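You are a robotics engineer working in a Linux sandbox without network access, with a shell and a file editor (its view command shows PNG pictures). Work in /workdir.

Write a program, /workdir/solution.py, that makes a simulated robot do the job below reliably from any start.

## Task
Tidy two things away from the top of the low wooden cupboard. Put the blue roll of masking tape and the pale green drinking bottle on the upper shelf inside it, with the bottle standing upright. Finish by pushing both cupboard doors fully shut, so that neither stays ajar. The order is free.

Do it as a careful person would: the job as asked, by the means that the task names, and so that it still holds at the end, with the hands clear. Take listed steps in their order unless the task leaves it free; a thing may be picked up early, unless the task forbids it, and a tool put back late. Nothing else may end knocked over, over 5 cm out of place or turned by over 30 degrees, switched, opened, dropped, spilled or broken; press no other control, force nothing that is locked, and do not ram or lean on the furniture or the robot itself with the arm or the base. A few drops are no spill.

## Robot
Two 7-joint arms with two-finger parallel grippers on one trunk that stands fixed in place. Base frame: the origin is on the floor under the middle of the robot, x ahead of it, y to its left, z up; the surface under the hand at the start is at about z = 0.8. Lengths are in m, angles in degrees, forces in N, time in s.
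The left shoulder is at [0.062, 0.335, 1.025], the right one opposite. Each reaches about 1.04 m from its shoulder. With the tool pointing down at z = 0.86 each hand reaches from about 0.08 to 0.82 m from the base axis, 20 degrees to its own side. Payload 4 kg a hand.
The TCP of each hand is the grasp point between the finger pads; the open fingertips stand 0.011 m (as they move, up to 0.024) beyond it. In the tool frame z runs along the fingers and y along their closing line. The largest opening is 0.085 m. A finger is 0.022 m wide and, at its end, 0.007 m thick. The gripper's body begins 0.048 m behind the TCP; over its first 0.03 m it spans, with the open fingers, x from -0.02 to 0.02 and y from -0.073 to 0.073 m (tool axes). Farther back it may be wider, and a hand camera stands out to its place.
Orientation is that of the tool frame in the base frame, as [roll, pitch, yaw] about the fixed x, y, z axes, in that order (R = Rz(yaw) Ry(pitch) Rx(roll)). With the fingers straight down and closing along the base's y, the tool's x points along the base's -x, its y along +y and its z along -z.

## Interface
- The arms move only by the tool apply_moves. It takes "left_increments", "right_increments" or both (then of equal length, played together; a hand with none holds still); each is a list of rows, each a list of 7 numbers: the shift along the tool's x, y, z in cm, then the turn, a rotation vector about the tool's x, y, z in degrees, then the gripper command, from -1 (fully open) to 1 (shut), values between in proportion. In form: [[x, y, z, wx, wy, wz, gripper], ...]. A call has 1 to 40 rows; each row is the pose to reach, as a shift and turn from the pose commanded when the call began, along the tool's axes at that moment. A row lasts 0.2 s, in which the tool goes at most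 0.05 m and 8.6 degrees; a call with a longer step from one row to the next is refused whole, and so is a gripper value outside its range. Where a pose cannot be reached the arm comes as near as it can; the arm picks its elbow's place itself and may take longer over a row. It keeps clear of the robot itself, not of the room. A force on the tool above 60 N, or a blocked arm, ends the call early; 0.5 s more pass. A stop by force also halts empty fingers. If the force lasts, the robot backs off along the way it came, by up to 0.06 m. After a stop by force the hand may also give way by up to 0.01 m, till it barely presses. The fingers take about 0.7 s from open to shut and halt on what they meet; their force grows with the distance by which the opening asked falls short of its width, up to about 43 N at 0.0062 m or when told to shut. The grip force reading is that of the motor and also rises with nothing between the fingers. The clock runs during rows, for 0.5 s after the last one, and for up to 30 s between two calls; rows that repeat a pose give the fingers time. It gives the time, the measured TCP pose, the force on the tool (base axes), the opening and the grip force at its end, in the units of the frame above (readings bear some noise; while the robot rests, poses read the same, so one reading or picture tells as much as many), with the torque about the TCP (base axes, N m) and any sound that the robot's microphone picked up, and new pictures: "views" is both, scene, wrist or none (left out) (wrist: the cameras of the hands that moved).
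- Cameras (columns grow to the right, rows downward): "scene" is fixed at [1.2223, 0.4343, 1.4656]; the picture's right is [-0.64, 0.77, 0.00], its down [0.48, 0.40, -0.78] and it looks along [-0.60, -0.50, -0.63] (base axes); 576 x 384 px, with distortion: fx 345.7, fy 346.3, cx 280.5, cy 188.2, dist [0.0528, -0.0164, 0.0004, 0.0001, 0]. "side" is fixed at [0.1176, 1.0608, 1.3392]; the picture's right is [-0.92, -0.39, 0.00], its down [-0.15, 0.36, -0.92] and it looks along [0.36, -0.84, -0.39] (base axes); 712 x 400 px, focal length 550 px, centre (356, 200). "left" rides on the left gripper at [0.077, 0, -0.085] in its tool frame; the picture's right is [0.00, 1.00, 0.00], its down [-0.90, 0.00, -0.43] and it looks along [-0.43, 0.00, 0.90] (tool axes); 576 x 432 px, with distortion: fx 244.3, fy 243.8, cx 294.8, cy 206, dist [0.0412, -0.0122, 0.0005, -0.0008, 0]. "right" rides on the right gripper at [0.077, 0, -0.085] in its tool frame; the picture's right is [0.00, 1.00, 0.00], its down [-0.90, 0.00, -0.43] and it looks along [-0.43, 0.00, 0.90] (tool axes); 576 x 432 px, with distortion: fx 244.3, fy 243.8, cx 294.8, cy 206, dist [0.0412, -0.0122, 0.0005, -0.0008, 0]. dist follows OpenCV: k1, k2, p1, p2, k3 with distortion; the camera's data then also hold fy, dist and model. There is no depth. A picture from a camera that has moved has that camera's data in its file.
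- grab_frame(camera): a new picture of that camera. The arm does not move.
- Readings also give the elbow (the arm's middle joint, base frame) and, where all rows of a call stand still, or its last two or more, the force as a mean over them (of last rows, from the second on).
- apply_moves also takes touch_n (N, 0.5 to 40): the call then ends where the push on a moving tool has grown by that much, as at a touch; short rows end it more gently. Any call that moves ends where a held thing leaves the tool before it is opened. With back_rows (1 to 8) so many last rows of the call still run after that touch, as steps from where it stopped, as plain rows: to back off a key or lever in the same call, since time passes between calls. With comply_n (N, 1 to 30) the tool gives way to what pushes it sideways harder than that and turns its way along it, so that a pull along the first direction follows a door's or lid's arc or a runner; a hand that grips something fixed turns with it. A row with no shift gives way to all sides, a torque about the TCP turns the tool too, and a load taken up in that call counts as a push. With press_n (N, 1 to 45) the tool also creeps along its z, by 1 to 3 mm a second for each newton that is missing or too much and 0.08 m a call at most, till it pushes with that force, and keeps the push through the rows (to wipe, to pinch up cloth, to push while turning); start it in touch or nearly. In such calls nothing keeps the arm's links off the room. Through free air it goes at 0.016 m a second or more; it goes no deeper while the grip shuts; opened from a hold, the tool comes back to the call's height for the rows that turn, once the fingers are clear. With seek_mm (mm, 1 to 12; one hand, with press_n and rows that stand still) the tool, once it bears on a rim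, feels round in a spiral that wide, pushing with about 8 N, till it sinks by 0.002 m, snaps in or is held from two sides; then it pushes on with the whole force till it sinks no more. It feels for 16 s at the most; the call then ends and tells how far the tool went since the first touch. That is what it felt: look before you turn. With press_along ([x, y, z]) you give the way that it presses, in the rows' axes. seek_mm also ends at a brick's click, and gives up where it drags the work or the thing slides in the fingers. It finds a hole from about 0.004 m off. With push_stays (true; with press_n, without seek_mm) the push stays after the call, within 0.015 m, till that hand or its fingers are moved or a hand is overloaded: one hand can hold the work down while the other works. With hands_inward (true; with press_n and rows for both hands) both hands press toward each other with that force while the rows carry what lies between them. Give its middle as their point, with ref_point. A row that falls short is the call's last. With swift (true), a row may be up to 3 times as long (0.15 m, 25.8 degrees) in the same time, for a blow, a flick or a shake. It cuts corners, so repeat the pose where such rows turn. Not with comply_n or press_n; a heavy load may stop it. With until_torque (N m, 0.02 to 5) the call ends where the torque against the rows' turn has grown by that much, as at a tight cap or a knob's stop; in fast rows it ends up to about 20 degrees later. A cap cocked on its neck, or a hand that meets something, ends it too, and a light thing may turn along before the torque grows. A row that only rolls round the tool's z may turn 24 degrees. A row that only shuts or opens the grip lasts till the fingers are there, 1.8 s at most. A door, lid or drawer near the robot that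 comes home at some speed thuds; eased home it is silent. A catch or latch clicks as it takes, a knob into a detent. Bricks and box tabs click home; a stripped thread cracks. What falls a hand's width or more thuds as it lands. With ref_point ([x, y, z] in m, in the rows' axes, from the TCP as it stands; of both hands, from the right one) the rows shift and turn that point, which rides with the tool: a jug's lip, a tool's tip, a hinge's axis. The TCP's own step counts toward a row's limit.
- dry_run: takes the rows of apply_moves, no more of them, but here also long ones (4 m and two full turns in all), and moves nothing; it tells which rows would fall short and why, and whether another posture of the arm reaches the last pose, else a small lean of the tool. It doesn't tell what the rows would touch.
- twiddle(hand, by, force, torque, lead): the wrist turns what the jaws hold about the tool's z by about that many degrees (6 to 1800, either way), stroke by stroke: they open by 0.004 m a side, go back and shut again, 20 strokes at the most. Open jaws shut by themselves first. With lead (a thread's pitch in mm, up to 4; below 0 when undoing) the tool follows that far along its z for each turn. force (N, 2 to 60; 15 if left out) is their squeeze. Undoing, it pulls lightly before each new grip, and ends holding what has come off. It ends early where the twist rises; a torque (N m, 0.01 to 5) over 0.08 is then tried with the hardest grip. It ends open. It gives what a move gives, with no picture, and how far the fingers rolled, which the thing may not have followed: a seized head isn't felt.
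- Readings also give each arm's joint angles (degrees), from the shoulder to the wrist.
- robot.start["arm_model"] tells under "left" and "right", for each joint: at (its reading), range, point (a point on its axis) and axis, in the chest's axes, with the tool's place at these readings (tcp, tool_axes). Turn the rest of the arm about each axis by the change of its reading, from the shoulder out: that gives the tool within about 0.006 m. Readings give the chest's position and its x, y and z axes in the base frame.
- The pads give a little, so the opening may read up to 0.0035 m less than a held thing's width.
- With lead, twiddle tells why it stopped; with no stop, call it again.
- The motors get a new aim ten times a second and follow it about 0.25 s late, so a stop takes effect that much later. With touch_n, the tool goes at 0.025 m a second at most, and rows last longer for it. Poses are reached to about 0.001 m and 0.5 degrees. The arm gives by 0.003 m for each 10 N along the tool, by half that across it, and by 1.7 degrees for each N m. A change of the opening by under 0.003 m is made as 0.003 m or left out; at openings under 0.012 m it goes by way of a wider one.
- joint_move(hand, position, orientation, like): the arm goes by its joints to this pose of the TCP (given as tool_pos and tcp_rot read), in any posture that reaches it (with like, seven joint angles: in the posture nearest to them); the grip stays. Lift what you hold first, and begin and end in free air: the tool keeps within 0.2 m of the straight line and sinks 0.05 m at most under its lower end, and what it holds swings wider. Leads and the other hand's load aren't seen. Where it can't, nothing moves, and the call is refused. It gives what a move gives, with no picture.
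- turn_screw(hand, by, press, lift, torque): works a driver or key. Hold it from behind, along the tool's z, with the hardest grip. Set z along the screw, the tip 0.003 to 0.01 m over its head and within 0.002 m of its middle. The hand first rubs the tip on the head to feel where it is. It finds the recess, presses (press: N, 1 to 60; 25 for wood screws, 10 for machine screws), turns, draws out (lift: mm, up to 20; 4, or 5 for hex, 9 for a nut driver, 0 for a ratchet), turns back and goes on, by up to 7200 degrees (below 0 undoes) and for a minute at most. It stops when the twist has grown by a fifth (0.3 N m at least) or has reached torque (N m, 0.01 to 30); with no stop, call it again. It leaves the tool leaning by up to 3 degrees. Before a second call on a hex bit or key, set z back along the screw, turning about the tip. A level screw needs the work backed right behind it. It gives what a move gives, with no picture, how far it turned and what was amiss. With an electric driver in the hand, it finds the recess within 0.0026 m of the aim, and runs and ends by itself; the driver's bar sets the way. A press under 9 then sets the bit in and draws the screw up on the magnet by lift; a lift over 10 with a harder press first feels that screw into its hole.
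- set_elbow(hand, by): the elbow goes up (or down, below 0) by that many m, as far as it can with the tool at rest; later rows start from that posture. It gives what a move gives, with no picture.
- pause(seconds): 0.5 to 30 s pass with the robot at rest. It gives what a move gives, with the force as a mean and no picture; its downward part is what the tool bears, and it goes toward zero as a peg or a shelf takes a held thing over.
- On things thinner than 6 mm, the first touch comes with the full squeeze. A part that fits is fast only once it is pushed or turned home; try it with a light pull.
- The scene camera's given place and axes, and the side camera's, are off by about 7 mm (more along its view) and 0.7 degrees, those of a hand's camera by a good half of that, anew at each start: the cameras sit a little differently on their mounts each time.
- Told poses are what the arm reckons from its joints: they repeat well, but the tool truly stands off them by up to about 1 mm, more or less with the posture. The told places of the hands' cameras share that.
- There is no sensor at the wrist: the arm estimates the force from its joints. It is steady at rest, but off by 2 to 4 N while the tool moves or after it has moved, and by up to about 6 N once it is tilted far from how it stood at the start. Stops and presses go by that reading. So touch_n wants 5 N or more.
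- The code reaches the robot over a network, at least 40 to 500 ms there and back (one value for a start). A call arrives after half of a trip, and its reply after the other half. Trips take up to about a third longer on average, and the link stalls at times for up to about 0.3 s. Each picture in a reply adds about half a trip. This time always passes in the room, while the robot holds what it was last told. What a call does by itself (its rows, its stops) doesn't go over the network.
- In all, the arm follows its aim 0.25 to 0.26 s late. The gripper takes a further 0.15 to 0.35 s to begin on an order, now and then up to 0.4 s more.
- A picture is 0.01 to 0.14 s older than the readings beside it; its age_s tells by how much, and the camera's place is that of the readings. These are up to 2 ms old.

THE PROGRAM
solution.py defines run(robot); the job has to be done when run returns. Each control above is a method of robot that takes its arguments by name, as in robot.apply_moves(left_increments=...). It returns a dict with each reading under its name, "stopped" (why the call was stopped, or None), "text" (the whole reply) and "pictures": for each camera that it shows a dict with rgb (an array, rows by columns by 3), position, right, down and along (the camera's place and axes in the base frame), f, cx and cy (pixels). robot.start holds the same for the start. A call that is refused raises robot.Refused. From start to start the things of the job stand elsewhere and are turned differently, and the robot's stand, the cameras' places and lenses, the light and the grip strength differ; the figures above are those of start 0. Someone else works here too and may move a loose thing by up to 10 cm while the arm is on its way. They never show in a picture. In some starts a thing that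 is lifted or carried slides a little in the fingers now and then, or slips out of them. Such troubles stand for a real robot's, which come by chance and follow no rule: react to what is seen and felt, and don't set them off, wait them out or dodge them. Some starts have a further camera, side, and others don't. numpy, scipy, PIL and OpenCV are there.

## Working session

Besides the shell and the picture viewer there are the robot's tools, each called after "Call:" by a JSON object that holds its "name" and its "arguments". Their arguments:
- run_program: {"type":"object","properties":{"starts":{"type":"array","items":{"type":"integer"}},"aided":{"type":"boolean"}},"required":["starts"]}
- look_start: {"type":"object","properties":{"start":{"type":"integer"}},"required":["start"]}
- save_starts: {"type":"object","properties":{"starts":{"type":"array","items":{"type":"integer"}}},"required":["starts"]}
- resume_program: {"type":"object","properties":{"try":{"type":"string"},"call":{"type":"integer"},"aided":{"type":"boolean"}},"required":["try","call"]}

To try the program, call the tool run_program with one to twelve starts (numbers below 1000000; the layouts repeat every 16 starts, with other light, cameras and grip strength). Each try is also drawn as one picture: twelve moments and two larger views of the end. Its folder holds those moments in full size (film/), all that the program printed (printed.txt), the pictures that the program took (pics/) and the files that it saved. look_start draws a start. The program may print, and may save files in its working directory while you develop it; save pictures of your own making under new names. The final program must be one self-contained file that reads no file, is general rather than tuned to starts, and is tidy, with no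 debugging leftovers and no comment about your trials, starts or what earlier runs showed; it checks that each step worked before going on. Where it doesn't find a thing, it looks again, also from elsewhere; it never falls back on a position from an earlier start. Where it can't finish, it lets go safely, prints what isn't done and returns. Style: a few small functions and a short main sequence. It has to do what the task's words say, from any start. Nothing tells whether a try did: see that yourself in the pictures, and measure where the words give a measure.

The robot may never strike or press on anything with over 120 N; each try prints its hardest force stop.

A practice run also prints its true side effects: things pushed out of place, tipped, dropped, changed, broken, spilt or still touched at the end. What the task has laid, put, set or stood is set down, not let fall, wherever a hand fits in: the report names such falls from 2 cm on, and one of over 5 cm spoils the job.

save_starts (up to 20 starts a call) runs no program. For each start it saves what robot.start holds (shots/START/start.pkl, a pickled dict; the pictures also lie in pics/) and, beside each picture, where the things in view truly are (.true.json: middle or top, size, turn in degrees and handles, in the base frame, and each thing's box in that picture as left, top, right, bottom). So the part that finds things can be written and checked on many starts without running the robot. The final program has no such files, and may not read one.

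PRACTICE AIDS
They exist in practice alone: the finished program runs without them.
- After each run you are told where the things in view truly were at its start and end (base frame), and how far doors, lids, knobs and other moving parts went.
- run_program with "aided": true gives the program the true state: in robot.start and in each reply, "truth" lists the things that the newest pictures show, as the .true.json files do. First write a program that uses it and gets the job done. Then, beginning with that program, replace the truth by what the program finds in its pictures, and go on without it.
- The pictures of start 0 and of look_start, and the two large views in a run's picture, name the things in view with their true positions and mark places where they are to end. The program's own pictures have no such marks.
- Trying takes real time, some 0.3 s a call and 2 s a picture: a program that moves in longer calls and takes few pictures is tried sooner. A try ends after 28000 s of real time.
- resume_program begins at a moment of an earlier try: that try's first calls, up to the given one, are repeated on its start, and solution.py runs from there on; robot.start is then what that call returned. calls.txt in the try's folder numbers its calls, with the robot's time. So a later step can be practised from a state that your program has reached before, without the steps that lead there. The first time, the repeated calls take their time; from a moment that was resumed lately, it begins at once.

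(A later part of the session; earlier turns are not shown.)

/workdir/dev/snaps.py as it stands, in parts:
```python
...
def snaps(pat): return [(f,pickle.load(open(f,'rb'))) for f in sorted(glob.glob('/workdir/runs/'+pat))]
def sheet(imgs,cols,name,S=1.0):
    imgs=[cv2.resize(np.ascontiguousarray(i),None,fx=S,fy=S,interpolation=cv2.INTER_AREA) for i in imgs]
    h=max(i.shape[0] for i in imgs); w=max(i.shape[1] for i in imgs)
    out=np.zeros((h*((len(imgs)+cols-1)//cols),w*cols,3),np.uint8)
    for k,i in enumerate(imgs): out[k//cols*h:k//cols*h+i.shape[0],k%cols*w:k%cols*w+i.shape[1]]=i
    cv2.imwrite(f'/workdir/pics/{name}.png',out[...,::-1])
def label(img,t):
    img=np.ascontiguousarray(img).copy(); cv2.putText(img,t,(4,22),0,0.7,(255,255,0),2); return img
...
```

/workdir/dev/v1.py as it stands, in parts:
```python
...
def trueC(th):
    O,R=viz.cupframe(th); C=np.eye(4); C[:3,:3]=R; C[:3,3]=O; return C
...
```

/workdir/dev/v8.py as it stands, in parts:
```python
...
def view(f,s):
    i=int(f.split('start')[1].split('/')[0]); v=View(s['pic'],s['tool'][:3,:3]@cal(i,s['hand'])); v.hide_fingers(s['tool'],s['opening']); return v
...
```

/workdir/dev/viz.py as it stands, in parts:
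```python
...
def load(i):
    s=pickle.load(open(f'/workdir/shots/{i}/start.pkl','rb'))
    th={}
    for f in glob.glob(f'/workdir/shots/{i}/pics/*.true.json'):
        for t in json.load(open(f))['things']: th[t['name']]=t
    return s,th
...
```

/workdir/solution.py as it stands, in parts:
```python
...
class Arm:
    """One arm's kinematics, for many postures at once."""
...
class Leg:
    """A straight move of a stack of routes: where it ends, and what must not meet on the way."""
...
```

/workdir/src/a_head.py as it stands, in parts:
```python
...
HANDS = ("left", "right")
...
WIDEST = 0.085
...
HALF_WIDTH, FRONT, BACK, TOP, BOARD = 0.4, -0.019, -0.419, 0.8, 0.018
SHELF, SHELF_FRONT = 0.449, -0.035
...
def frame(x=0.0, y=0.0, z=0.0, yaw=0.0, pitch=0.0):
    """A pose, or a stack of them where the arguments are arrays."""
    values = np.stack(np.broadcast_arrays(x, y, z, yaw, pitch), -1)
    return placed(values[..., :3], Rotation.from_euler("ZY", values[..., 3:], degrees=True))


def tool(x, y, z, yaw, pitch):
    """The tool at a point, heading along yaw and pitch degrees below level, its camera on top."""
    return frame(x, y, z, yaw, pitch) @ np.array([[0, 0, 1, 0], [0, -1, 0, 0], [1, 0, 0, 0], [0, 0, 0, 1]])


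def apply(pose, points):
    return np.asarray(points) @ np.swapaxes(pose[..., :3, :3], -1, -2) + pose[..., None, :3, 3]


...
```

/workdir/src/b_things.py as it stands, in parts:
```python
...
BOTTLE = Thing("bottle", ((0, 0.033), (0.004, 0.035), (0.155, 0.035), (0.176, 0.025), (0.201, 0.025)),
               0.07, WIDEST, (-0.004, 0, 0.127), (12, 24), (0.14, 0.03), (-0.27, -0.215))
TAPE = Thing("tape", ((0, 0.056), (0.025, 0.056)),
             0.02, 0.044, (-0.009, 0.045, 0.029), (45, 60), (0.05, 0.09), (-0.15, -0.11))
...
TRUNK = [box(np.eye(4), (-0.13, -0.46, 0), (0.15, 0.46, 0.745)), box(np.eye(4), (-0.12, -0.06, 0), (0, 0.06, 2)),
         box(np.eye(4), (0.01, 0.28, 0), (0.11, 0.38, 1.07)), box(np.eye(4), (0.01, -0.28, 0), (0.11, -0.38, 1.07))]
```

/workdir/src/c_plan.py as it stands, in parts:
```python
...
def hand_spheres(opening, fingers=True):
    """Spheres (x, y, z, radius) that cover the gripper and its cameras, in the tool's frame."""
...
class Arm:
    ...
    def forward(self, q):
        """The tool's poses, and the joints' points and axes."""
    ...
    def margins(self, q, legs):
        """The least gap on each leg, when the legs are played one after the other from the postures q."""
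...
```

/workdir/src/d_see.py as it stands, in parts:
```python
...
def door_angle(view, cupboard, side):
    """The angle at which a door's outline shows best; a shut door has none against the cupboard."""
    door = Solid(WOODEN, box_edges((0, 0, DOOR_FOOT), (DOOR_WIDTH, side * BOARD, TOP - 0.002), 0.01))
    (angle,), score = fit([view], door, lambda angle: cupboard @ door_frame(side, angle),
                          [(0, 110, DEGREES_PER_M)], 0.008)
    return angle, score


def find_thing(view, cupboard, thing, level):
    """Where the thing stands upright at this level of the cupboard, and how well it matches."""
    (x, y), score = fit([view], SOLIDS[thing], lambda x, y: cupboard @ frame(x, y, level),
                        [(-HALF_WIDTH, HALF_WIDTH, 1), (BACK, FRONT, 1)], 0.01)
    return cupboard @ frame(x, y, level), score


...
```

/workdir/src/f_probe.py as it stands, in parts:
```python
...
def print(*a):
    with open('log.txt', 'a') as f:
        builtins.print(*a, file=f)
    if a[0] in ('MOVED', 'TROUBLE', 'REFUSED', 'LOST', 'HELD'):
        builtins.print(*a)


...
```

```bash
cd /workdir && cat src/e_job.py src/f_probe.py dev/probe.sh
```

```text
# ---------------------------------------------------------------- moving the robot

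PARKED = np.radians([0, 0, 0, 25, 0, 45, 0])  # upright over the shoulder


def rod(a, b, radius):
    """A box round the link from a to b."""
    x, y, z = b - a
    along = frame(*a, np.degrees(np.arctan2(y, x)), -np.degrees(np.arctan2(z, np.hypot(x, y))))
    return box(along, (-radius, -radius, -radius), (norm(b - a) + radius, radius, radius))


class Job:
    """The robot, its latest readings and what is known of the room."""

    def __init__(self, robot):
        self.robot, self.now, self.room = robot, robot.start, None
        self.arms = {hand: Arm(robot.start, hand) for hand in HANDS}
        self.openings = dict.fromkeys(HANDS, WIDEST)  # as last asked
        self.rng = np.random.default_rng(0)

    def pose(self, hand):
        turn = Rotation.from_euler("xyz", self.now[f"{hand}_tcp_rot"], degrees=True)
        return placed(self.now[f"{hand}_tool_pos"], turn)

    def posture(self, hand):
        return np.radians(self.now[f"{hand}_joint angles"])

    def own_boxes(self, hand, parked=False):
        """The parts of the robot that this hand keeps off; with parked, as if the other arm were away."""
        if parked:
            return TRUNK
        other, = set(HANDS) - {hand}
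        (pose,), (points,), _ = self.arms[other].forward(self.posture(other)[None])
        return TRUNK + [rod(points[1], points[3], 0.06), rod(points[3], points[5], 0.06),
                        box(pose, (-0.07, -0.075, -0.3), (0.11, 0.075, 0.02))]

    def rows(self, hand, poses, **options):
        """Play poses in one call; tells whether it was stopped."""
        local = inv(self.pose(hand)) @ poses
        turns = Rotation.from_matrix(local[:, :3, :3]).as_rotvec(degrees=True)
        grips = np.full(len(poses), 1 - 2 * self.openings[hand] / WIDEST)
        rows = np.column_stack([100 * local[:, :3, 3], turns, grips])
        self.now = self.robot.apply_moves(**{f"{hand}_increments": rows.tolist()}, **options)
        log(self, hand, 'rows', len(rows), options, goal=poses[-1])
        return bool(self.now["stopped"])

    def move(self, hand, *goals, step=0.03):
        """Go straight from goal to goal."""
        for goal in goals:
            poses = straight(self.pose(hand), goal, step, 200 * step)
            for first in range(0, len(poses), 40):
                if self.rows(hand, poses[first:first + 40]):
                    raise Trouble(f"the {hand} arm was stopped: {self.now['stopped']}")
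            if norm(self.pose(hand) - goal) > 0.06:
                raise Trouble(f"the {hand} arm fell short")

    def feel(self, hand, goal, force):
        """Creep toward the goal; tells whether something pushed back with this force."""
        return self.rows(hand, straight(self.pose(hand), goal, 0.002, 2)[:40], touch_n=force)

    def grip(self, hand, opening):
        self.openings[hand] = opening
        self.rows(hand, np.array([self.pose(hand)] * 2))

    def swing(self, hand, goal):
        """Take the empty hand to a posture, by the joints."""
        arm, on_tool = self.arms[hand], hand_spheres(self.openings[hand])
        boxes = self.own_boxes(hand) + self.room.boxes()
        for corner in joint_path(arm, self.posture(hand), goal, on_tool, boxes, self.rng):
            start = self.posture(hand)
            for q in np.linspace(start, corner, int(np.abs(corner - start).max() / 0.7) + 2)[1:]:
                pose = arm.forward(q[None])[0][0]
                angles = Rotation.from_matrix(pose[:3, :3]).as_euler("xyz", degrees=True)
                try:
                    self.now = self.robot.joint_move(hand=hand, position=pose[:3, 3].tolist(),
                                                     orientation=angles.tolist(), like=np.degrees(q).tolist())
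                except self.robot.Refused as e:
                    print('REFUSED', hand, np.degrees(self.posture(hand)).round(), np.degrees(q).round(), e)
                    continue
                log(self, hand, 'jm', np.degrees(q).round(), goal=pose)
                if self.now["stopped"]:
                    raise Trouble(f"the {hand} arm was stopped: {self.now['stopped']}")
        reached, meant = arm.forward(np.array([self.posture(hand), goal]))[1]
        if np.abs(reached - meant).max() > 0.04:
            raise Trouble(f"the {hand} arm did not get to its posture")

    def park(self, hand):
        """Draw the arm up, out of the other's way."""
        goal = np.where(np.arange(7) % 2, PARKED, self.posture(hand))
        if np.abs(self.posture(hand) - goal).max() > 0.2:
            goal[0], goal[2] = 0, 0
            self.swing(hand, goal)

    def look(self, camera):
        self.seen = self.robot.grab_frame(camera=camera)
        return self.seen["pictures"][camera]

    def plan(self, hand, choices, legs_of):
        """A route for one hand; legs_of(own, **choices) gives its legs."""
        gap, posture, route = best_route(self.arms[hand], self.posture(hand), choices,
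                                         partial(legs_of, self.own_boxes(hand, parked=True)), self.rng)
        print('plan', hand, round(gap, 3), np.degrees(posture).round(), {k: round(float(v), 3) for k, v in route.items()})
        return gap, posture, route

    def begin(self, hand, posture):
        """Make room for one arm and take it to the start of its route."""
        other, = set(HANDS) - {hand}
        self.park(other)
        self.swing(hand, posture)

import builtins
LOG = []


def print(*a):
    with open('log.txt', 'a') as f:
        builtins.print(*a, file=f)
    if a[0] in ('MOVED', 'TROUBLE', 'REFUSED', 'LOST', 'HELD'):
        builtins.print(*a)


def log(job, hand, *what, goal=None):
    r = job.now
    err = np.round(1000 * (job.pose(hand) - goal)[:3, 3], 1) if goal is not None else ''
    print(f"{r['clock']:.1f}", hand, *what, 'err', err, 'q', np.round(r[hand + '_joint angles']), 'F', r[hand + '_ft_force'], 'op', r[hand + '_opening'], r['stopped'] or '', r.get('sound', ''))


def truth_of(reply):
    return {t['name']: t for t in reply.get('truth', [])}


NAMES = {BOTTLE: 'green drinking bottle', TAPE: 'masking tape'}
COUNT = [0]
DOORS_TOO = False


def snap(job, hand, tag):
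    pic = job.look(hand)
    th = truth_of(job.seen)
    COUNT[0] += 1
    import pickle
    pickle.dump(dict(pic=pic, truth=th, tool=job.pose(hand), hand=hand, tag=tag, cupboard=job.room.cupboard, opening=job.now[hand + '_opening'],
                     things={t.name: p for t, p in job.room.things.items()}), open(f'snap_{COUNT[0]:03d}_{tag}.pkl', 'wb'))
    print('  snap', tag, {k[:14]: (v.get('centre'), v.get('tilt', v.get('now'))) for k, v in th.items() if k in NAMES.values() or 'door' in k})
    return th


def locate(job, hand, thing, tag):
    th = snap(job, hand, tag)
    if NAMES[thing] not in th:
        print('not seen'); return 0
    t = th[NAMES[thing]]
    new = frame(*t['centre'][:2], t['foot_top_z'][0])
    shift = norm((new - job.room.things[thing])[:3, 3])
    job.room.things[thing] = new
    return shift


VIEW_CHOICES = dict(x=(-0.15, 0.05), y=(0.26, 0.32), z=(1.14, 1.2))
CAMERA = frame(0.077, 0, -0.085, pitch=-25.5)


def view_pose(room, x, y, z):
    yaw = np.degrees(np.arctan2(-0.2 - y, 0 - x))
    return room.cupboard @ tool(x, y, z, yaw, 46) @ inv(CAMERA)


def survey(job):
    th = truth_of(job.now)
    a, b = (np.array(th[f'{s} store cupboard door']['pivot'][:2]) for s in HANDS)
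    C = frame(*(a + b) / 2, 0, th['top store cupboard shelf']['yaw'] + 180)
    room = job.room = Room(C, {-1: 60., 1: 60.})
    for thing, name in NAMES.items():
        room.things[thing] = frame(*th[name]['centre'][:2], TOP)
    room.clutter = [box(C, (s * .122, -.215, 0), (s * .27, -.11, SHELF + .08)) for s in (-1, 1)]
    gap, posture, route = job.plan('left', VIEW_CHOICES, lambda own, **c: [Leg(view_pose(room, **c), hand_spheres(WIDEST), own + room.boxes())])
    job.grip('left', 0)
    job.begin('left', posture)
    job.view = posture
    th = snap(job, 'left', 'overview')
    c = th.get('dustpan', {})
    room.clutter.append(box(frame(*c['centre'], c['yaw']), -np.array(c['size']) / 2, np.array(c['size']) / 2)) if 'size' in c else None


def shelve(job, thing):
    room = job.room
    hand = min(HANDS, key=lambda h: norm(job.arms[h].points[1, :2] - room.cupboard[:2, 3]))
    gap, posture, route = job.plan(hand, shelving_choices(thing), partial(shelving_legs, room, thing))
    job.grip(hand, thing.opening)
    job.begin(hand, posture)
    while True:
        moved = locate(job, hand, thing, thing.name + '_above')
        at, place = shelving_poses(room, thing, **route)
        if moved > 0.01:
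            print('MOVED', thing.name, locals().get('name', 'above'), round(moved, 3))
            gap, posture, route = job.plan(hand, shelving_choices(thing), partial(shelving_legs, room, thing))
            job.begin(hand, posture)
            continue
        for name in ('ready', 'near', 'grasp'):
            job.move(hand, at[name])
            moved = locate(job, hand, thing, thing.name + '_' + name)
            if moved > 0.003:
                print('MOVED', thing.name, locals().get('name', 'above'), round(moved, 3))
                job.move(hand, at['ready'], at['above'])
                gap, posture, route = job.plan(hand, shelving_choices(thing), partial(shelving_legs, room, thing))
                job.begin(hand, posture)
                break
        else:
            break
    job.grip(hand, 0)
    th = snap(job, hand, thing.name + '_shut')
    held = lambda th: (inv(job.pose(hand) @ inv(grip_pose(thing, route['pitch'], route['side']))) @ np.r_[th[NAMES[thing]]['centre'], 1])[:3] * 1000 - [0, 0, 500 * thing.height]
    out = [f"{job.now[hand + '_opening']:.4f}"]
    for name in ('lifted', 'high', 'low', 'hover'):
        try:
            job.move(hand, at[name])
        except Trouble as e:
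            th = snap(job, hand, thing.name + '_lost')
            print('LOST', thing.name, name, out, 'rise', round(job.pose(hand)[2, 3] - at['grasp'][2, 3], 3), job.now[hand + '_opening'], th.get(NAMES[thing]), job.now['text'].split('\n')[-2:][-1][:60], job.now.get('sound'))
            if name != 'lifted':
                raise
            if job.now[hand + '_opening'] > 0.008:
                job.feel(hand, at['grasp'], 6)
            job.grip(hand, thing.opening)
            job.move(hand, frame(z=max(0, job.pose(hand)[2, 3] - at['ready'][2, 3])) @ at['ready'], at['above'])
            locate(job, hand, thing, thing.name + '_refind')
            return shelve(job, thing)
        th = snap(job, hand, thing.name + '_' + name)
        if NAMES[thing] in th:
            out.append(f"{held(th).round()} t{th[NAMES[thing]]['tilt']}")
    print('HELD', thing.name, *out)
    job.move(hand, frame(z=0.015) @ at['down'])
    touched = job.feel(hand, frame(z=-0.02) @ at['down'], 6)
    print('touch', touched, (job.pose(hand) - at['down'])[:3, 3])
    snap(job, hand, thing.name + '_down')
    job.grip(hand, thing.opening)
    room.things[thing] = place
    job.move(hand, at['clear'], step=0.015)
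    locate(job, hand, thing, thing.name + '_clear')
    job.move(hand, at['low'], at['high'])
    snap(job, hand, thing.name + '_out')


def shut(job, side):
    room, hand = job.room, 'left'
    gap, posture, route = job.plan(hand, PUSH_CHOICES, partial(push_legs, room, side))
    job.grip(hand, 0)
    job.begin(hand, posture)
    snap(job, hand, f'door{side}_above')
    above, behind, arc, clear = push_poses(room, side, **route)
    job.move(hand, behind)
    snap(job, hand, f'door{side}_behind')
    start = room.doors[side]
    poses = np.array([push_pose(room, side, a, 0, **route) for a in np.linspace(start + 5, 4, 38)])
    job.move(hand, poses[0])
    job.rows(hand, poses[1:])
    snap(job, hand, f'door{side}_4')
    touched = job.feel(hand, push_pose(room, side, 0, -0.02, **route), 12)
    print('touch', touched, (inv(room.cupboard) @ job.pose(hand) - inv(room.cupboard) @ push_pose(room, side, 0, 0, **route))[:3, 3])
    snap(job, hand, f'door{side}_0')
    room.doors[side] = 0.
    job.move(hand, clear)
    snap(job, hand, f'door{side}_clear')


def run(robot):
    np.set_printoptions(precision=4, suppress=True, linewidth=200)
    job = Job(robot)
    try:
        survey(job)
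        for thing in (BOTTLE, TAPE):
            shelve(job, thing)
        if DOORS_TOO:
            for side in DOORS.values():
                shut(job, side)
            job.begin('left', job.view)
            snap(job, 'left', 'final')
    except Trouble as e:
        print('TROUBLE', e)
cd /workdir; cat src/a_head.py src/b_things.py src/c_plan.py src/e_job.py src/f_probe.py > solution.py; python3 -c "import solution"
```

```bash
cd /workdir && cat dev/base.py dev/v1.py dev/v8.py dev/snaps.py dev/t10.py; ls runs | head -80; ls runs/011_start0 | head -60
```

```text
import numpy as np, cv2, pickle, os, time
from scipy.spatial.transform import Rotation as Rot

def pose_of(r, hand):
    return np.array(r[hand+'_tool_pos']), Rot.from_euler('xyz', r[hand+'_tcp_rot'], degrees=True).as_matrix()

def line_rows(p0, R0, p1, R1, grip, step=0.03, turn=6):
    d = R0.T @ (p1-p0); w = Rot.from_matrix(R0.T @ R1).as_rotvec(degrees=True)
    n = int(max(1, np.ceil(np.linalg.norm(d)/step), np.ceil(np.linalg.norm(w)/turn)))
    return [[*(d*100*k/n), *(w*k/n), grip] for k in range(1, n+1)]

def tool_R(az, pitch):
    a, t = np.radians(az), np.radians(pitch)
    z = np.array([np.cos(a)*np.cos(t), np.sin(a)*np.cos(t), -np.sin(t)])
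    y = np.array([np.sin(a), -np.cos(a), 0])
    return np.column_stack([np.cross(y, z), y, z])
import sys,time; sys.path.insert(0,'dev')
exec(''.join(open(f'src/{f}.py').read() for f in ('a_head','b_things','c_plan','d_see')))
import viz
np.set_printoptions(precision=3, suppress=True, linewidth=200)
def trueC(th):
    O,R=viz.cupframe(th); C=np.eye(4); C[:3,:3]=R; C[:3,3]=O; return C
def perr(C,E):
    D=inv(C)@E; return f"{D[0,3]*1000:4.0f} {D[1,3]*1000:4.0f} {np.degrees(np.arctan2(D[1,0],D[0,0])):5.1f}"
if __name__=='__main__':
  for i in range(int(sys.argv[1]),int(sys.argv[2])):
    st,th=viz.load(i); C=trueC(th); t0=time.time()
    E,s=find_cupboard([View(p) for k,p in st['pictures'].items()])
    E2,s2=find_cupboard([View(p) for k,p in st['pictures'].items() if k!='side'])
    print(i,perr(C,E),f'{s:.2f} |',perr(C,E2),f'{s2:.2f}',round(time.time()-t0,1),flush=True)
import sys; A=sys.argv[1:]; sys.argv=sys.argv[:1]; __name__='x'
exec(open('dev/v1.py').read())
from snaps import *
import os,pickle
CAL=pickle.load(open('/tmp/cal.pkl','rb')) if os.path.exists('/tmp/cal.pkl') else {}
def cal(i,h):
    if (i,h) not in CAL:
        st,_=viz.load(i); T=placed(st[h+'_tool_pos'],Rotation.from_euler('xyz',st[h+'_tcp_rot'],degrees=True))
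        CAL[i,h]=camera_error(st['pictures'][h],T); pickle.dump(CAL,open('/tmp/cal.pkl','wb'))
    return CAL[i,h][0]
def view(f,s):
    i=int(f.split('start')[1].split('/')[0]); v=View(s['pic'],s['tool'][:3,:3]@cal(i,s['hand'])); v.hide_fingers(s['tool'],s['opening']); return v
def masked(v,s):
    img=s['pic']['rgb'].copy(); m=np.isnan(v.logs[...,0]); img[m]=img[m]//2+np.uint8([0,60,100]); return img
def drawbox(img,v,b,S=1,col=(0,255,0)):
    into,half=b
    for a,c in viz.boxedges(-half,half):
        p=v.pixels(apply(inv(into),np.linspace(a,c,8)))*S; cv2.polylines(img,[np.int32(p.round())],False,col,1)
if A and A[0]=='over':
  rng=np.random.default_rng(1); imgs=[]
  for f,s in snaps(A[1]):
    C=s['cupboard']; v=view(f,s)
    E,sc=refine_cupboard([v],C@frame(*rng.uniform(-.04,.04,2),0,rng.uniform(-4,4)))
    out=[f.split('/')[-2],s['tag'],perr(C,E),f'{sc:.2f} |']
    for side in (-1,1): out.append('%5.1f %.2f'%door_angle(v,E,side))
    print(*out)
    img=masked(v,s)
    for b in find_clutter(v,E,RED,0.3,TOP,0.065,(-.4,BACK),(.4,FRONT))+find_clutter(v,E,WOODEN,0.2,SHELF,0.08,(-.37,-.25),(.37,-.04)): drawbox(img,v,b)
    imgs.append(label(img,out[0][4:]))
  sheet(imgs[-12:],4,'a',.85)
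import sys,glob,pickle,cv2,numpy as np
def snaps(pat): return [(f,pickle.load(open(f,'rb'))) for f in sorted(glob.glob('/workdir/runs/'+pat))]
def sheet(imgs,cols,name,S=1.0):
    imgs=[cv2.resize(np.ascontiguousarray(i),None,fx=S,fy=S,interpolation=cv2.INTER_AREA) for i in imgs]
    h=max(i.shape[0] for i in imgs); w=max(i.shape[1] for i in imgs)
    out=np.zeros((h*((len(imgs)+cols-1)//cols),w*cols,3),np.uint8)
    for k,i in enumerate(imgs): out[k//cols*h:k//cols*h+i.shape[0],k%cols*w:k%cols*w+i.shape[1]]=i
    cv2.imwrite(f'/workdir/pics/{name}.png',out[...,::-1])
def label(img,t):
    img=np.ascontiguousarray(img).copy(); cv2.putText(img,t,(4,22),0,0.7,(255,255,0),2); return img
if __name__=='__main__':
    sheet([label(s['pic']['rgb'],f.split('/')[-2][4:]+' '+s['tag']) for f,s in snaps(sys.argv[1])],int(sys.argv[2]),'a',float(sys.argv[3]))
import sys,time; sys.path.insert(0,'dev')
exec(''.join(open(f'src/{f}.py').read() for f in ('a_head','b_things','c_plan')))
import viz
from functools import partial
np.set_printoptions(precision=3, suppress=True, linewidth=200)
def true_room(i):
    st,th=viz.load(i); O,R=viz.cupframe(th); C=np.eye(4); C[:3,:3]=R; C[:3,3]=O
    room=Room(C,{-1:60.,1:60.})
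    room.things[BOTTLE]=frame(*th['green drinking bottle']['centre'][:2],TOP)
    room.things[TAPE]=frame(*th['masking tape']['centre'][:2],TOP)
    room.clutter=[box(C,(s*.122,-.215,0),(s*.27,-.11,SHELF+.08)) for s in (-1,1)]+[box(C,(0.15,-.35,.8),(.38,-.1,.865))]
    return st,room
fmt=lambda d:' '.join(f'{k}={v:.3g}' for k,v in d.items())
if __name__=='__main__':
  rng=np.random.default_rng(0)
  for i in map(int,sys.argv[1:]):
    st,room=true_room(i)
    arms={h:Arm(st,h) for h in HANDS}
    hand=min(HANDS,key=lambda h:norm(arms[h].points[1,:2]-room.cupboard[:2,3]))
    arm=arms[hand]; now=arm.at
    for thing in (BOTTLE,TAPE):
        t0=time.time()
        res=[box(room.cupboard,(-.1,-.17,0),(0.0,-.06,SHELF+0.012))] if thing is BOTTLE else []
        least,q,ch=best_route(arm,now,shelving_choices(thing),partial(shelving_legs,room,thing,TRUNK),rng)
        m=arm.margins(q[None],shelving_legs(room,thing,TRUNK,**{k:np.array([v]) for k,v in ch.items()}))
        print(i,hand,thing.name,round(least,3),np.degrees(q).round(),fmt(ch),(m[0]*1000).round(),round(time.time()-t0,1))
        room.things[thing]=shelving_poses(room,thing,**ch)[1]; now=q
    for side in ():
        for hand in HANDS:
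            t0=time.time(); arm=arms[hand]
            least,q,ch=best_route(arm,arm.at,PUSH_CHOICES,partial(push_legs,room,side,TRUNK),rng)
            m=arm.margins(q[None],push_legs(room,side,TRUNK,**{k:np.array([v]) for k,v in ch.items()}))
            print(i,hand,'door',side,round(least,3),np.degrees(q).round(),fmt(ch),(m[0]*1000).round(),round(time.time()-t0,1))
        room.doors[side]=0.
002_start0
003_start1
004_start1
005_start1
006_start2
010_start0
010_start1
011_start0
011_start1
012_start1
012_start2
012_start3
012_start4
012_start5
012_start54
012_start57
012_start7
013_start11
013_start13
013_start14
013_start15
013_start16
013_start17
013_start18
013_start8
014_start11
calls.txt
film
film.png
pics
printed.txt
snap_001_overview.pkl
snap_002_overview.pkl
snap_003_bottle_above.pkl
snap_004_bottle_ready.pkl
snap_005_bottle_near.pkl
snap_006_bottle_grasp.pkl
snap_007_bottle_shut.pkl
snap_008_bottle_lifted.pkl
snap_009_bottle_high.pkl
snap_010_bottle_low.pkl
snap_011_bottle_hover.pkl
snap_012_bottle_down.pkl
snap_013_bottle_clear.pkl
snap_014_bottle_out.pkl
snap_015_tape_above.pkl
snap_016_tape_ready.pkl
snap_017_tape_near.pkl
snap_018_tape_grasp.pkl
snap_019_tape_shut.pkl
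snap_020_tape_lifted.pkl
snap_021_tape_high.pkl
snap_022_tape_low.pkl
snap_023_tape_hover.pkl
snap_024_tape_down.pkl
snap_025_tape_clear.pkl
snap_026_tape_out.pkl
snap_027_door-1_above.pkl
snap_028_door-1_behind.pkl
snap_029_door-1_4.pkl
snap_030_door-1_0.pkl
snap_031_door-1_clear.pkl
snap_032_door1_above.pkl
snap_033_door1_behind.pkl
snap_034_door1_4.pkl
snap_035_door1_0.pkl
snap_036_door1_clear.pkl
solution.py
```

View /workdir/start0/pics/000_scene.png

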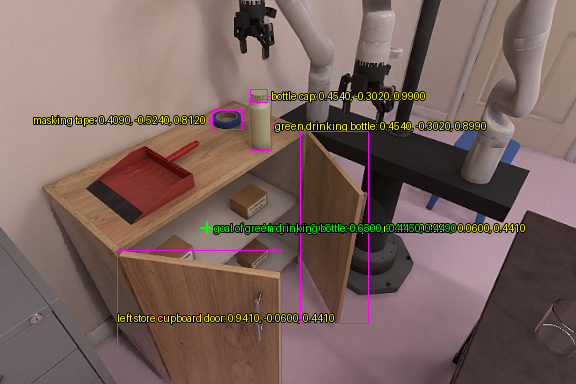

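View /workdir/start0/pics/000_side.png

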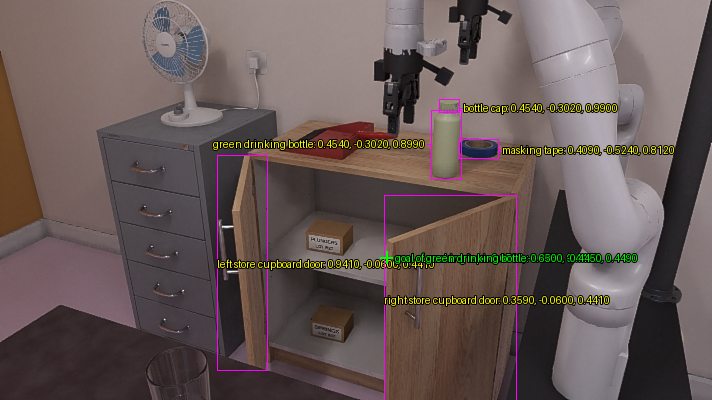

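```bash
cd /workdir && cat dev/viz.py | head -30; cat > dev/w1.py <<'E'
import sys; sys.argv=sys.argv[:1]; __name__='x'
exec(open('dev/v1.py').read())
for i in range(0,20):
    st,th=viz.load(i); C=trueC(th); I=inv(C)
    loc=lambda n: apply(I,[th[n]['centre']])[0][:2] if n in th else None
    print(i,C[:2,3],round(np.degrees(np.arctan2(C[1,0],C[0,0]))),'b',loc('green drinking bottle'),'t',loc('masking tape'),'d',loc('dustpan'),'L',np.round(st['left_tool_pos'],2),'R',np.round(st['right_tool_pos'],2),'side' in st['pictures'], np.round(st['pictures']['scene']['position'],2))
E
python3 dev/w1.py; cat runs/011_start0/calls.txt | head -20
```

```text
import numpy as np, cv2, pickle, json, glob
def load(i):
    s=pickle.load(open(f'/workdir/shots/{i}/start.pkl','rb'))
    th={}
    for f in glob.glob(f'/workdir/shots/{i}/pics/*.true.json'):
        for t in json.load(open(f))['things']: th[t['name']]=t
    return s,th
def cupframe(th):
    a=np.array(th['left store cupboard door']['pivot'][:2]); b=np.array(th['right store cupboard door']['pivot'][:2])
    yaw=np.radians(th['top store cupboard shelf']['yaw']+180)
    R=np.array([[np.cos(yaw),-np.sin(yaw),0],[np.sin(yaw),np.cos(yaw),0],[0,0,1]])
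    return np.r_[(a+b)/2,0],R
def KD(p):
    return np.array([[p['f'],0,p['cx']],[0,p.get('fy',p['f']),p['cy']],[0,0,1.]]), np.array(p.get('dist',np.zeros(5)),float)
def proj(p,X):
    Rc=np.array([p['right'],p['down'],p['along']]); Y=(np.asarray(X,float)-p['position'])@Rc.T
    K,D=KD(p)
    uv=cv2.projectPoints(Y.reshape(-1,1,3),np.zeros(3),np.zeros(3),K,D)[0].reshape(-1,2)
    uv[(Y[:,2]<0.02)|(np.hypot(Y[:,0],Y[:,1])>1.8*Y[:,2])]=np.nan
    return uv
def ray(p,uv):
    K,D=KD(p); n=cv2.undistortPoints(np.array(uv,float).reshape(-1,1,2),K,D).reshape(-1,2)
    return np.c_[n,np.ones(len(n))]@np.array([p['right'],p['down'],p['along']])
def onz(p,uv,z):
    d=ray(p,uv); return p['position']+d*((z-p['position'][2])/d[:,2])[:,None]
def boxedges(lo,hi):
    import itertools
    c=np.array(list(itertools.product(*zip(lo,hi)))); E=[]
    for i in range(8):
        for b in (1,2,4):
0 [ 0.649 -0.228] 0 b [-0.196 -0.074] t [-0.24  -0.296] d None L [0.45 0.07 1.04] R [ 0.42 -0.34  1.11] True [1.22 0.43 1.47]
1 [0.727 0.263] 45 b [ 0.112 -0.101] t [-0.159 -0.099] d None L [0.4  0.37 1.1 ] R [ 0.39 -0.45  1.15] True [0.62 1.18 1.44]
2 [ 0.7   -0.278] 0 b [-0.099 -0.201] t [-0.273 -0.151] d None L [0.54 0.01 1.09] R [ 0.46 -0.46  1.12] True [1.46 0.25 1.38]
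3 [0.692 0.369] 45 b [-0.216 -0.095] t [-0.319 -0.339] d None L [0.35 0.51 1.13] R [0.37 0.05 1.01] True [0.52 1.32 1.33]
4 [0.692 0.299] 45 b [ 0.022 -0.319] t [-0.271 -0.166] d None L [0.4  0.48 1.11] R [ 0.39 -0.44  1.19] True [0.34 1.5  2.27]
5 [ 0.649 -0.228] 0 b [-0.153 -0.175] t [-0.155 -0.351] d None L [0.54 0.02 1.09] R [ 0.42 -0.42  1.07] True [1.82 0.67 1.88]
6 [ 0.649 -0.228] 0 b [-0.133 -0.208] t [-0.285 -0.247] d None L [0.46 0.07 1.12] R [ 0.48 -0.37  1.1 ] True [1.39 0.53 1.8 ]
7 [0.692 0.299] 45 b [-0.336 -0.052] t [-0.283 -0.36 ] d None L [0.43 0.54 1.07] R [ 0.39 -0.45  1.13] True [0.8  1.19 1.41]
8 [0.727 0.263] 45 b [-0.366 -0.133] t [-0.183 -0.3  ] d None L [0.47 0.41 1.05] R [0.38 0.01 1.1 ] True [0.87 1.19 1.37]
9 [0.692 0.369] 45 b [-0.153 -0.06 ] t [-0.304 -0.304] d None L [0.43 0.49 1.06] R [0.37 0.06 1.08] True [-0.33  0.98  1.71]
10 [0.692 0.299] 45 b [-0.145 -0.05 ] t [-0.198 -0.321] d None L [0.42 0.54 1.12] R [ 0.39 -0.44  1.18] True [-0.11  1.88  1.56]
11 [0.727 0.334] 45 b [-0.148 -0.054] t [-0.109 -0.325] d None L [0.44 0.45 1.04] R [ 0.39 -0.43  1.11] True [0.35 1.48 1.68]
12 [0.692 0.298] 45 b [-0.2  -0.14] t [-0.338 -0.186] d None L [0.39 0.46 1.12] R [0.38 0.01 1.1 ] True [0.84 1.48 1.62]
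13 [ 0.649 -0.228] 0 b [-0.11  -0.054] t [-0.031 -0.257] d None L [0.45 0.08 1.09] R [ 0.45 -0.3   1.05] True [1.45 0.59 1.67]
14 [ 0.7   -0.228] 0 b [-0.355 -0.164] t [-0.302 -0.339] d [ 0.034 -0.192] L [0.37 0.04 1.05] R [ 0.46 -0.44  1.12] True [1.26 0.51 1.4 ]
15 [ 0.649 -0.228] 0 b [-0.203 -0.081] t [-0.291 -0.252] d None L [0.54 0.05 1.11] R [ 0.44 -0.45  1.14] True [1.55 0.58 1.59]
16 [ 0.649 -0.228] 0 b [-0.196 -0.074] t [-0.24  -0.296] d None L [0.54 0.   1.08] R [ 0.37 -0.27  1.14] True [0.39 1.38 1.75]
17 [0.727 0.263] 45 b [ 0.112 -0.101] t [-0.159 -0.099] d None L [0.43 0.52 1.06] R [ 0.39 -0.45  1.14] True [0.66 1.19 1.42]
18 [ 0.7   -0.278] 0 b [-0.099 -0.201] t [-0.273 -0.151] d None L [0.38 0.03 1.04] R [ 0.42 -0.39  1.13] True [1.45 0.55 1.73]
19 [0.692 0.369] 45 b [-0.216 -0.095] t [-0.319 -0.339] d None L [0.3  0.45 1.12] R [0.37 0.03 1.08] True [0.94 1.94 1.71]
1 3.0 s joint_move
2 5.1 s joint_move
3 7.2 s joint_move
4 9.7 s joint_move
5 11.6 s joint_move
6 13.5 s joint_move
7 15.4 s joint_move
8 15.6 s grab_frame
9 15.7 s grab_frame
10 26.4 s apply_moves
11 28.1 s joint_move
12 30.1 s joint_move
13 32.4 s joint_move
14 34.8 s joint_move
15 37.3 s joint_move
16 39.9 s joint_move
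17 42.4 s joint_move
18 44.6 s joint_move
19 46.9 s joint_move
20 47.0 s grab_frame
```

```bash
cd /workdir && cat > dev/w2.py <<'E'
import sys; sys.argv=sys.argv[:1]; __name__='x'
exec(open('dev/v1.py').read())
S=[viz.load(i) for i in range(76)]
print(S[0][0]['arm_model']['left']['range'])
import collections
for n in ('green drinking bottle','masking tape','left store cupboard door','top store cupboard shelf'):
    print(n, collections.Counter(str((th[n].get('size'),th[n].get('now'),round(th[n]['centre'][2],3))) for _,th in S if n in th).most_common(5))
print(collections.Counter(tuple(np.round(st['chest position'],2)) for st,_ in S))
for x,z,tilt in [(0.45,1.35,25),(0.4,1.35,20),(0.45,1.3,15),(0.5,1.4,35),(0.45,1.4,30),(0.4,1.3,15),(0.4,1.4,35)]:
    out=[]
    for st,th in S[:32]:
        for h,s in zip(HANDS,(1,-1)):
            arm=Arm(st,h); q=np.radians(st[h+'_joint angles'])[None]
            T=arm.forward(q)[0]
            legs=[Leg(frame(z=0.1)@T,hand_spheres(WIDEST),TRUNK),Leg(tool(x,s*.33,z,0,90-tilt)[None]@frame(yaw=180),hand_spheres(WIDEST),TRUNK)]
            out.append(arm.margins(q,legs)[0])
    out=np.array(out); print(x,z,tilt,out.min(0),np.median(out,0))
E
python3 dev/w2.py; grep -h -i "click\|thud" runs/012_*/log.txt runs/011_start0/printed.txt | head
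```

```text
[[-175.0, 175.0], [-126.0, 126.0], [-175.0, 175.0], [2.0, 145.0], [-175.0, 175.0], [-117.0, 117.0], [-175.0, 175.0]]
green drinking bottle [('([0.07, 0.07, 0.198], None, 0.899)', 76)]
masking tape [('([0.112, 0.112, 0.025], None, 0.812)', 76)]
left store cupboard door [('(None, 60.0, 0.441)', 76)]Traceback (most recent call last):
  File "/workdir/dev/w2.py", line 7, in <module>
    print(n, collections.Counter(str((th[n].get('size'),th[n].get('now'),round(th[n]['centre'][2],3))) for _,th in S if n in th).most_common(5))
             ~~~~~~~~~~~~~~~~~~~^^^^^^^^^^^^^^^^^^^^^^^^^^^^^^^^^^^^^^^^^^^^^^^^^^^^^^^^^^^^^^^^^^^^^^^^^^^^^^^^^^^^^^^^^^^^^^^^
    self.update(iterable, **kwds)
    ~~~~~~~~~~~^^^^^^^^^^^^^^^^^^
    _count_elements(self, iterable)
    ~~~~~~~~~~~~~~~^^^^^^^^^^^^^^^^
  File "/workdir/dev/w2.py", line 7, in <genexpr>
    print(n, collections.Counter(str((th[n].get('size'),th[n].get('now'),round(th[n]['centre'][2],3))) for _,th in S if n in th).most_common(5))
                                                                               ~~~~~^^^^^^^^^^
KeyError: 'centre'
```

```bash
cd /workdir && sed -i "s/round(th\[n\]\['centre'\]\[2\],3)/round(th[n].get('centre',th[n].get('top'))[2],3)/" dev/w2.py && python3 dev/w2.py; tail -22 runs/012_start3/log.txt | cut -c1-260; python3 - <<'E'
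import pickle
s=pickle.load(open('/workdir/shots/0/start.pkl','rb')); print(s.keys()); print(s['text'][:300]); print(s['pictures']['left'].keys())
E
```

```text
[[-175.0, 175.0], [-126.0, 126.0], [-175.0, 175.0], [2.0, 145.0], [-175.0, 175.0], [-117.0, 117.0], [-175.0, 175.0]]
green drinking bottle [('([0.07, 0.07, 0.198], None, 0.899)', 76)]
masking tape [('([0.112, 0.112, 0.025], None, 0.812)', 76)]
left store cupboard door [('(None, 60.0, 0.441)', 76)]
top store cupboard shelf [('([0.756, 0.364], None, 0.449)', 76)]
Counter({(np.float64(-0.0), np.float64(0.0), np.float64(1.02)): 75, (np.float64(-0.0), np.float64(0.0), np.float64(1.03)): 1})
0.45 1.35 25 [-0.3   -0.157] [ 0.    -0.026]
0.4 1.35 20 [-0.3 -0.3] [ 0.    -0.029]
0.45 1.3 15 [-0.3   -0.132] [ 0.    -0.019]
0.5 1.4 35 [-0.3   -0.114] [ 0.    -0.021]
0.45 1.4 30 [-0.3   -0.115] [ 0.    -0.024]
0.4 1.3 15 [-0.3 -0.3] [ 0.    -0.029]
0.4 1.4 35 [-0.3   -0.266] [ 0.    -0.038]
167.9 left jm [-60.  17. -10.  51.  10.   1.  46.] err [ 0.5 -0.7 -0.3] q [-61.  17. -11.  51.  13.   1.  43.] F [0.5, 0.6, 0.0] op 0.0  
169.6 left jm [-69.   7. -15.  29.   7.  20.  40.] err [ 0.2 -0.4 -0.6] q [-69.   7. -14.  29.   5.  21.  41.] F [1.0, -0.6, -0.9] op 0.0  
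172.9 left jm [-66.  39. -13.  28. -16.  55.  69.] err [ 0.5  0.  -0.3] q [-66.  39. -13.  28. -15.  54.  70.] F [0.3, 1.0, -0.6] op 0.0  
175.4 left jm [-63.  70. -11.  26. -36.  89.  97.] err [-0.   0.4 -0.4] q [-64.  70. -13.  27. -35.  88.  97.] F [-2.2, 0.3, 1.7] op 0.0  
  snap door1_above {'masking tape': ([0.79, 0.314, 0.461], 0), 'green drinking': ([0.822, 0.189, 0.548], 0), 'left store cup': ([0.778, 0.694, 0.441], 60.0), 'right store cu': ([0.557, 0.222, 0.441], -0.0)}
177.3 left rows 5 {} err [-0.7  0.1  0.5] q [-62.  78. -13.  33. -34.  77. 104.] F [-1.7, 0.1, 0.8] op 0.0  
  snap door1_behind {'masking tape': ([0.79, 0.314, 0.461], 0), 'green drinking': ([0.822, 0.189, 0.548], 0), 'left store cup': ([0.778, 0.694, 0.441], 60.0), 'right store cu': ([0.557, 0.222, 0.441], -0.0)}
178.3 left rows 1 {} err [-0.1  0.3 -0.2] q [-62.  75. -14.  40. -36.  70. 106.] F [-1.5, 1.3, 1.4] op 0.0  
186.3 left rows 37 {} err [ 0.2 -0.5 -1.6] q [-37.  69. -21.  58. -28.  69. 116.] F [-0.7, 0.1, 1.2] op 0.0  
  snap door1_4 {'masking tape': ([0.79, 0.314, 0.461], 0), 'green drinking': ([0.822, 0.189, 0.548], 0), 'left store cup': ([0.838, 0.504, 0.441], -0.0), 'right store cu': ([0.557, 0.222, 0.441], -0.0)}
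190.3 left rows 24 {'touch_n': 12} err [-15.4  17.9   0.4] q [-35.  71. -21.  52. -27.  72. 115.] F [-1.3, 0.7, 1.2] op 0.0 stopped in row 17 (left hand): the force on the tool changed by as much as was asked; the commanded pose now lies on the row's line, as 
touch True [0.0018 0.0035 0.0004]
  snap door1_0 {'masking tape': ([0.79, 0.314, 0.461], 0), 'green drinking': ([0.822, 0.189, 0.548], 0), 'left store cup': ([0.838, 0.504, 0.441], -0.0), 'right store cu': ([0.557, 0.222, 0.441], -0.0)}
191.7 left rows 3 {} err [ 0.2 -0.5 -0.5] q [-43.  69. -21.  59. -25.  74. 122.] F [-1.0, 0.3, 1.5] op 0.0  
  snap door1_clear {'masking tape': ([0.79, 0.314, 0.461], 0), 'green drinking': ([0.822, 0.189, 0.548], 0), 'left store cup': ([0.838, 0.504, 0.441], -0.0), 'right store cu': ([0.557, 0.222, 0.441], -0.0)}
194.4 left jm [-47.  51. -18.  63.  -1.  45.  91.] err [0.2 0.1 0.3] q [-47.  51. -18.  62.  -0.  45.  92.] F [-1.2, 1.3, 1.1] op 0.0  
196.8 left jm [-51.  32. -14.  67.  23.  16.  61.] err [-0.4  0.4  0.1] q [-51.  32. -14.  67.  24.  16.  60.] F [-0.4, 1.0, 0.5] op 0.0  
199.4 left jm [-59.  34. -14.  60.  18. -13.  26.] err [ 0.   0.2 -0.5] q [-60.  34. -16.  60.  16. -13.  29.] F [-0.5, 1.4, -1.0] op 0.0  
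201.6 left jm [-60.  30. -12.  79.  44. -35.   6.] err [-0.1  0.4 -0.3] q [-60.  30. -11.  79.  44. -36.   6.] F [-0.1, 1.2, 1.1] op 0.0  
203.8 left jm [-60.  27.  -8.  98.  72. -58. -18.] err [-0.   0.2  0.4] q [-60.  26.  -8.  98.  72. -58. -18.] F [0.7, 2.0, 2.4] op 0.0  
206.0 left jm [-60.  23.  -4. 117. 100. -80. -41.] err [-0.6  0.  -0.1] q [-61.  23.  -5. 117. 100. -80. -41.] F [-1.4, 2.0, 2.8] op 0.0  
  snap final {'masking tape': ([0.79, 0.314, 0.461], 0), 'green drinking': ([0.822, 0.189, 0.548], 0), 'left store cup': ([0.838, 0.504, 0.441], -0.0), 'right store cu': ([0.557, 0.222, 0.441], -0.0)}
dict_keys(['stopped', 'text', 'clock', 'left_tool_pos', 'left_tcp_rot', 'left_ft_force', 'left_torque', 'left_opening', 'left_gripper_force', 'left_joint angles', 'left_elbow', 'right_tool_pos', 'right_tcp_rot', 'right_ft_force', 'right_torque', 'right_opening', 'right_gripper_force', 'right_joint angles', 'right_elbow', 'chest position', 'chest axes', 'pictures', 'arm_model'])
clock: 0.0
left_tool_pos: [0.4546, 0.0683, 1.0399]
left_tcp_rot: [180.0, 0.0, -180.0]
left_ft_force: [0.0, 0.0, 0.0]
left_torque: [0.0, 0.0, 0.0]
left_opening: 0.0851
left_gripper_force: 0.0
left_joint angles: [21.2, 24.5, -19.1, 77.8, 8.0, 79.0, 139.8]
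left_elbow: [0.2228, 0.2728, 1.4082]
right_too
dict_keys(['position', 'right', 'down', 'along', 'f', 'cx', 'cy', 'fy', 'dist', 'model', 'age_s', 'rgb'])
```

```bash
cd /workdir && cat > dev/w3.py <<'E'
import sys; sys.argv=sys.argv[:1]
exec(open('dev/v8.py').read())
N={'bottle':(BOTTLE,'green drinking bottle'),'tape':(TAPE,'masking tape')}
for tag in ('clear','out'):
  for k,(thing,name) in N.items():
    out=[]
    for f,s in snaps(f'01[123]_*/snap*{k}_{tag}.pkl'):
        v=view(f,s); P,sc=find_thing(v,s['cupboard'],thing,SHELF)
        P2,sc2=find_thing(v,s['cupboard'],thing,TOP)
        t=s['truth'].get(name); e=norm(P[:2,3]-t['centre'][:2])*1000 if t else -1
        out.append(f"{f.split('start')[1].split('/')[0]}:{sc:.2f}/{e:.0f}/{sc2:.2f}")
    print(tag,k,*out)
for f,s in snaps('01[12]_*/snap*final.pkl')+snaps('01[12]_*/snap*door*_above.pkl')+snaps('01[12]_*/snap*door*_clear.pkl'):
    v=view(f,s); print(f.split('/')[-2],s['tag'],*['%5.1f %.2f |'%door_angle(v,s['cupboard'],side) for side in (-1,1)])
E
OMP_NUM_THREADS=1 python3 dev/w3.py
```

```text
clear bottle 0:0.54/1/0.00 1:0.56/2/0.00 1:0.57/3/0.00 2:0.66/3/0.00 3:0.52/2/0.00 4:0.70/2/0.00 5:0.65/2/0.00 54:0.62/4/0.00 57:0.65/0/0.00 11:0.51/5/0.00 13:0.66/3/0.00 14:0.66/3/0.00 15:0.68/2/0.00 16:0.57/4/0.00 17:0.59/4/0.00 18:0.64/3/0.00 8:0.67/2/0.00
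clear tape 0:0.84/1/0.00 1:0.83/2/0.00 1:0.81/3/0.00 2:0.87/2/0.00 3:0.75/3/0.00 4:0.86/2/0.00 5:0.87/2/0.00 54:0.85/1/0.00 57:0.84/1/0.00 11:0.77/4/0.00 13:0.84/1/0.00 14:0.86/2/0.00 15:0.85/1/0.00 16:0.88/3/0.00 17:0.83/4/0.00 18:0.84/3/0.00 8:0.85/1/0.00
out bottle 0:0.41/283/0.28 1:0.40/267/0.24 1:0.40/289/0.22 2:0.31/348/0.40 3:0.47/258/0.46 4:0.40/363/0.29 5:0.33/217/0.38 54:0.37/389/0.26 57:0.52/214/0.40 11:0.53/164/0.56 13:0.28/441/0.40 14:0.13/281/0.12 15:0.53/278/0.42 16:0.35/291/0.30 17:0.32/216/0.32 18:0.31/350/0.41 8:0.49/183/0.33
out tape 0:0.94/5/0.44 1:0.60/6/0.16 1:0.67/4/0.42 2:0.60/2/0.16 3:0.92/4/0.43 4:0.92/2/0.27 5:0.93/2/0.33 54:0.92/4/0.16 57:0.76/3/0.22 11:0.88/3/0.21 13:0.67/2/0.28 14:0.93/6/0.28 15:0.91/3/0.18 16:0.92/5/0.39 17:0.91/4/0.12 18:0.92/4/0.15 8:0.92/2/0.37
012_start1 final  37.6 0.46 |  45.6 0.47 |
012_start2 final  38.5 0.37 |  42.4 0.59 |
012_start3 final  41.8 0.22 |  29.9 0.59 |
012_start4 final  37.0 0.34 |  32.3 0.55 |
012_start5 final  33.6 0.48 |  40.9 0.52 |
012_start54 final  37.1 0.36 |  36.1 0.48 |
012_start57 final  41.4 0.32 |  30.0 0.61 |
011_start0 door-1_above  59.1 0.79 |  61.5 0.63 |
011_start0 door1_above   0.3 0.04 |  65.5 0.61 |
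011_start1 door-1_above  60.7 0.78 |  61.3 0.72 |
012_start1 door-1_above  60.5 0.78 |  61.5 0.72 |
012_start1 door1_above  -1.2 0.54 |  61.0 0.63 |
012_start2 door-1_above  60.6 0.68 |  62.1 0.71 |
012_start2 door1_above   0.4 0.03 |  65.3 0.60 |
012_start3 door-1_above  59.5 0.63 |  62.6 0.57 |
012_start3 door1_above   2.0 0.63 |  59.7 0.65 |
012_start4 door-1_above  61.2 0.52 |   1.2 0.24 |
012_start4 door1_above  -1.2 0.53 |  60.8 0.63 |
012_start5 door-1_above  60.1 0.79 |  60.9 0.61 |
012_start5 door1_above  -1.2 0.03 |  60.1 0.62 |
012_start54 door-1_above  59.7 0.76 |  59.5 0.63 |
012_start54 door1_above  -1.2 0.64 |  60.5 0.54 |
012_start57 door-1_above  59.5 0.64 |  59.9 0.68 |
012_start57 door1_above   0.9 0.71 |  59.8 0.63 |
011_start0 door-1_clear  -0.9 0.63 |  60.2 0.72 |
011_start0 door1_clear  -0.0 0.20 |   2.5 0.15 |
012_start1 door-1_clear   0.2 0.63 |  61.3 0.72 |
012_start1 door1_clear  -0.1 0.30 |  -0.0 0.15 |
012_start2 door-1_clear  -0.8 0.42 |  59.7 0.50 |
012_start2 door1_clear  -0.6 0.21 |  24.7 0.17 |
012_start3 door-1_clear   0.3 0.17 |   0.2 0.25 |
012_start3 door1_clear   0.6 0.47 |  -0.5 0.11 |
012_start4 door-1_clear  -1.1 0.19 |  21.9 0.25 |
012_start4 door1_clear  -0.8 0.44 |  -0.7 0.13 |
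012_start5 door-1_clear  -0.3 0.61 |  59.6 0.71 |
012_start5 door1_clear  -1.2 0.21 |  25.8 0.04 |
012_start54 door-1_clear  -0.4 0.59 |  59.3 0.72 |
012_start54 door1_clear  -0.5 0.24 |  23.6 0.14 |
012_start57 door-1_clear   0.0 0.15 |  61.8 0.31 |
012_start57 door1_clear   0.1 0.56 |  -0.8 0.44 |
```

```bash
cd /workdir && python3 - <<'E'
import sys; sys.path.insert(0,'dev')
from snaps import *
L=snaps('012_*/snap*final.pkl')[:4]+snaps('012_start[1234]/snap*bottle_clear.pkl')+snaps('012_start[1234]/snap*bottle_out.pkl')+snaps('012_start[1234]/snap*door1_above.pkl')
sheet([label(s['pic']['rgb'],f.split('/')[-2][4:]+' '+s['tag']) for f,s in L],4,'a',.7)
E
```

```text
(no output)
```

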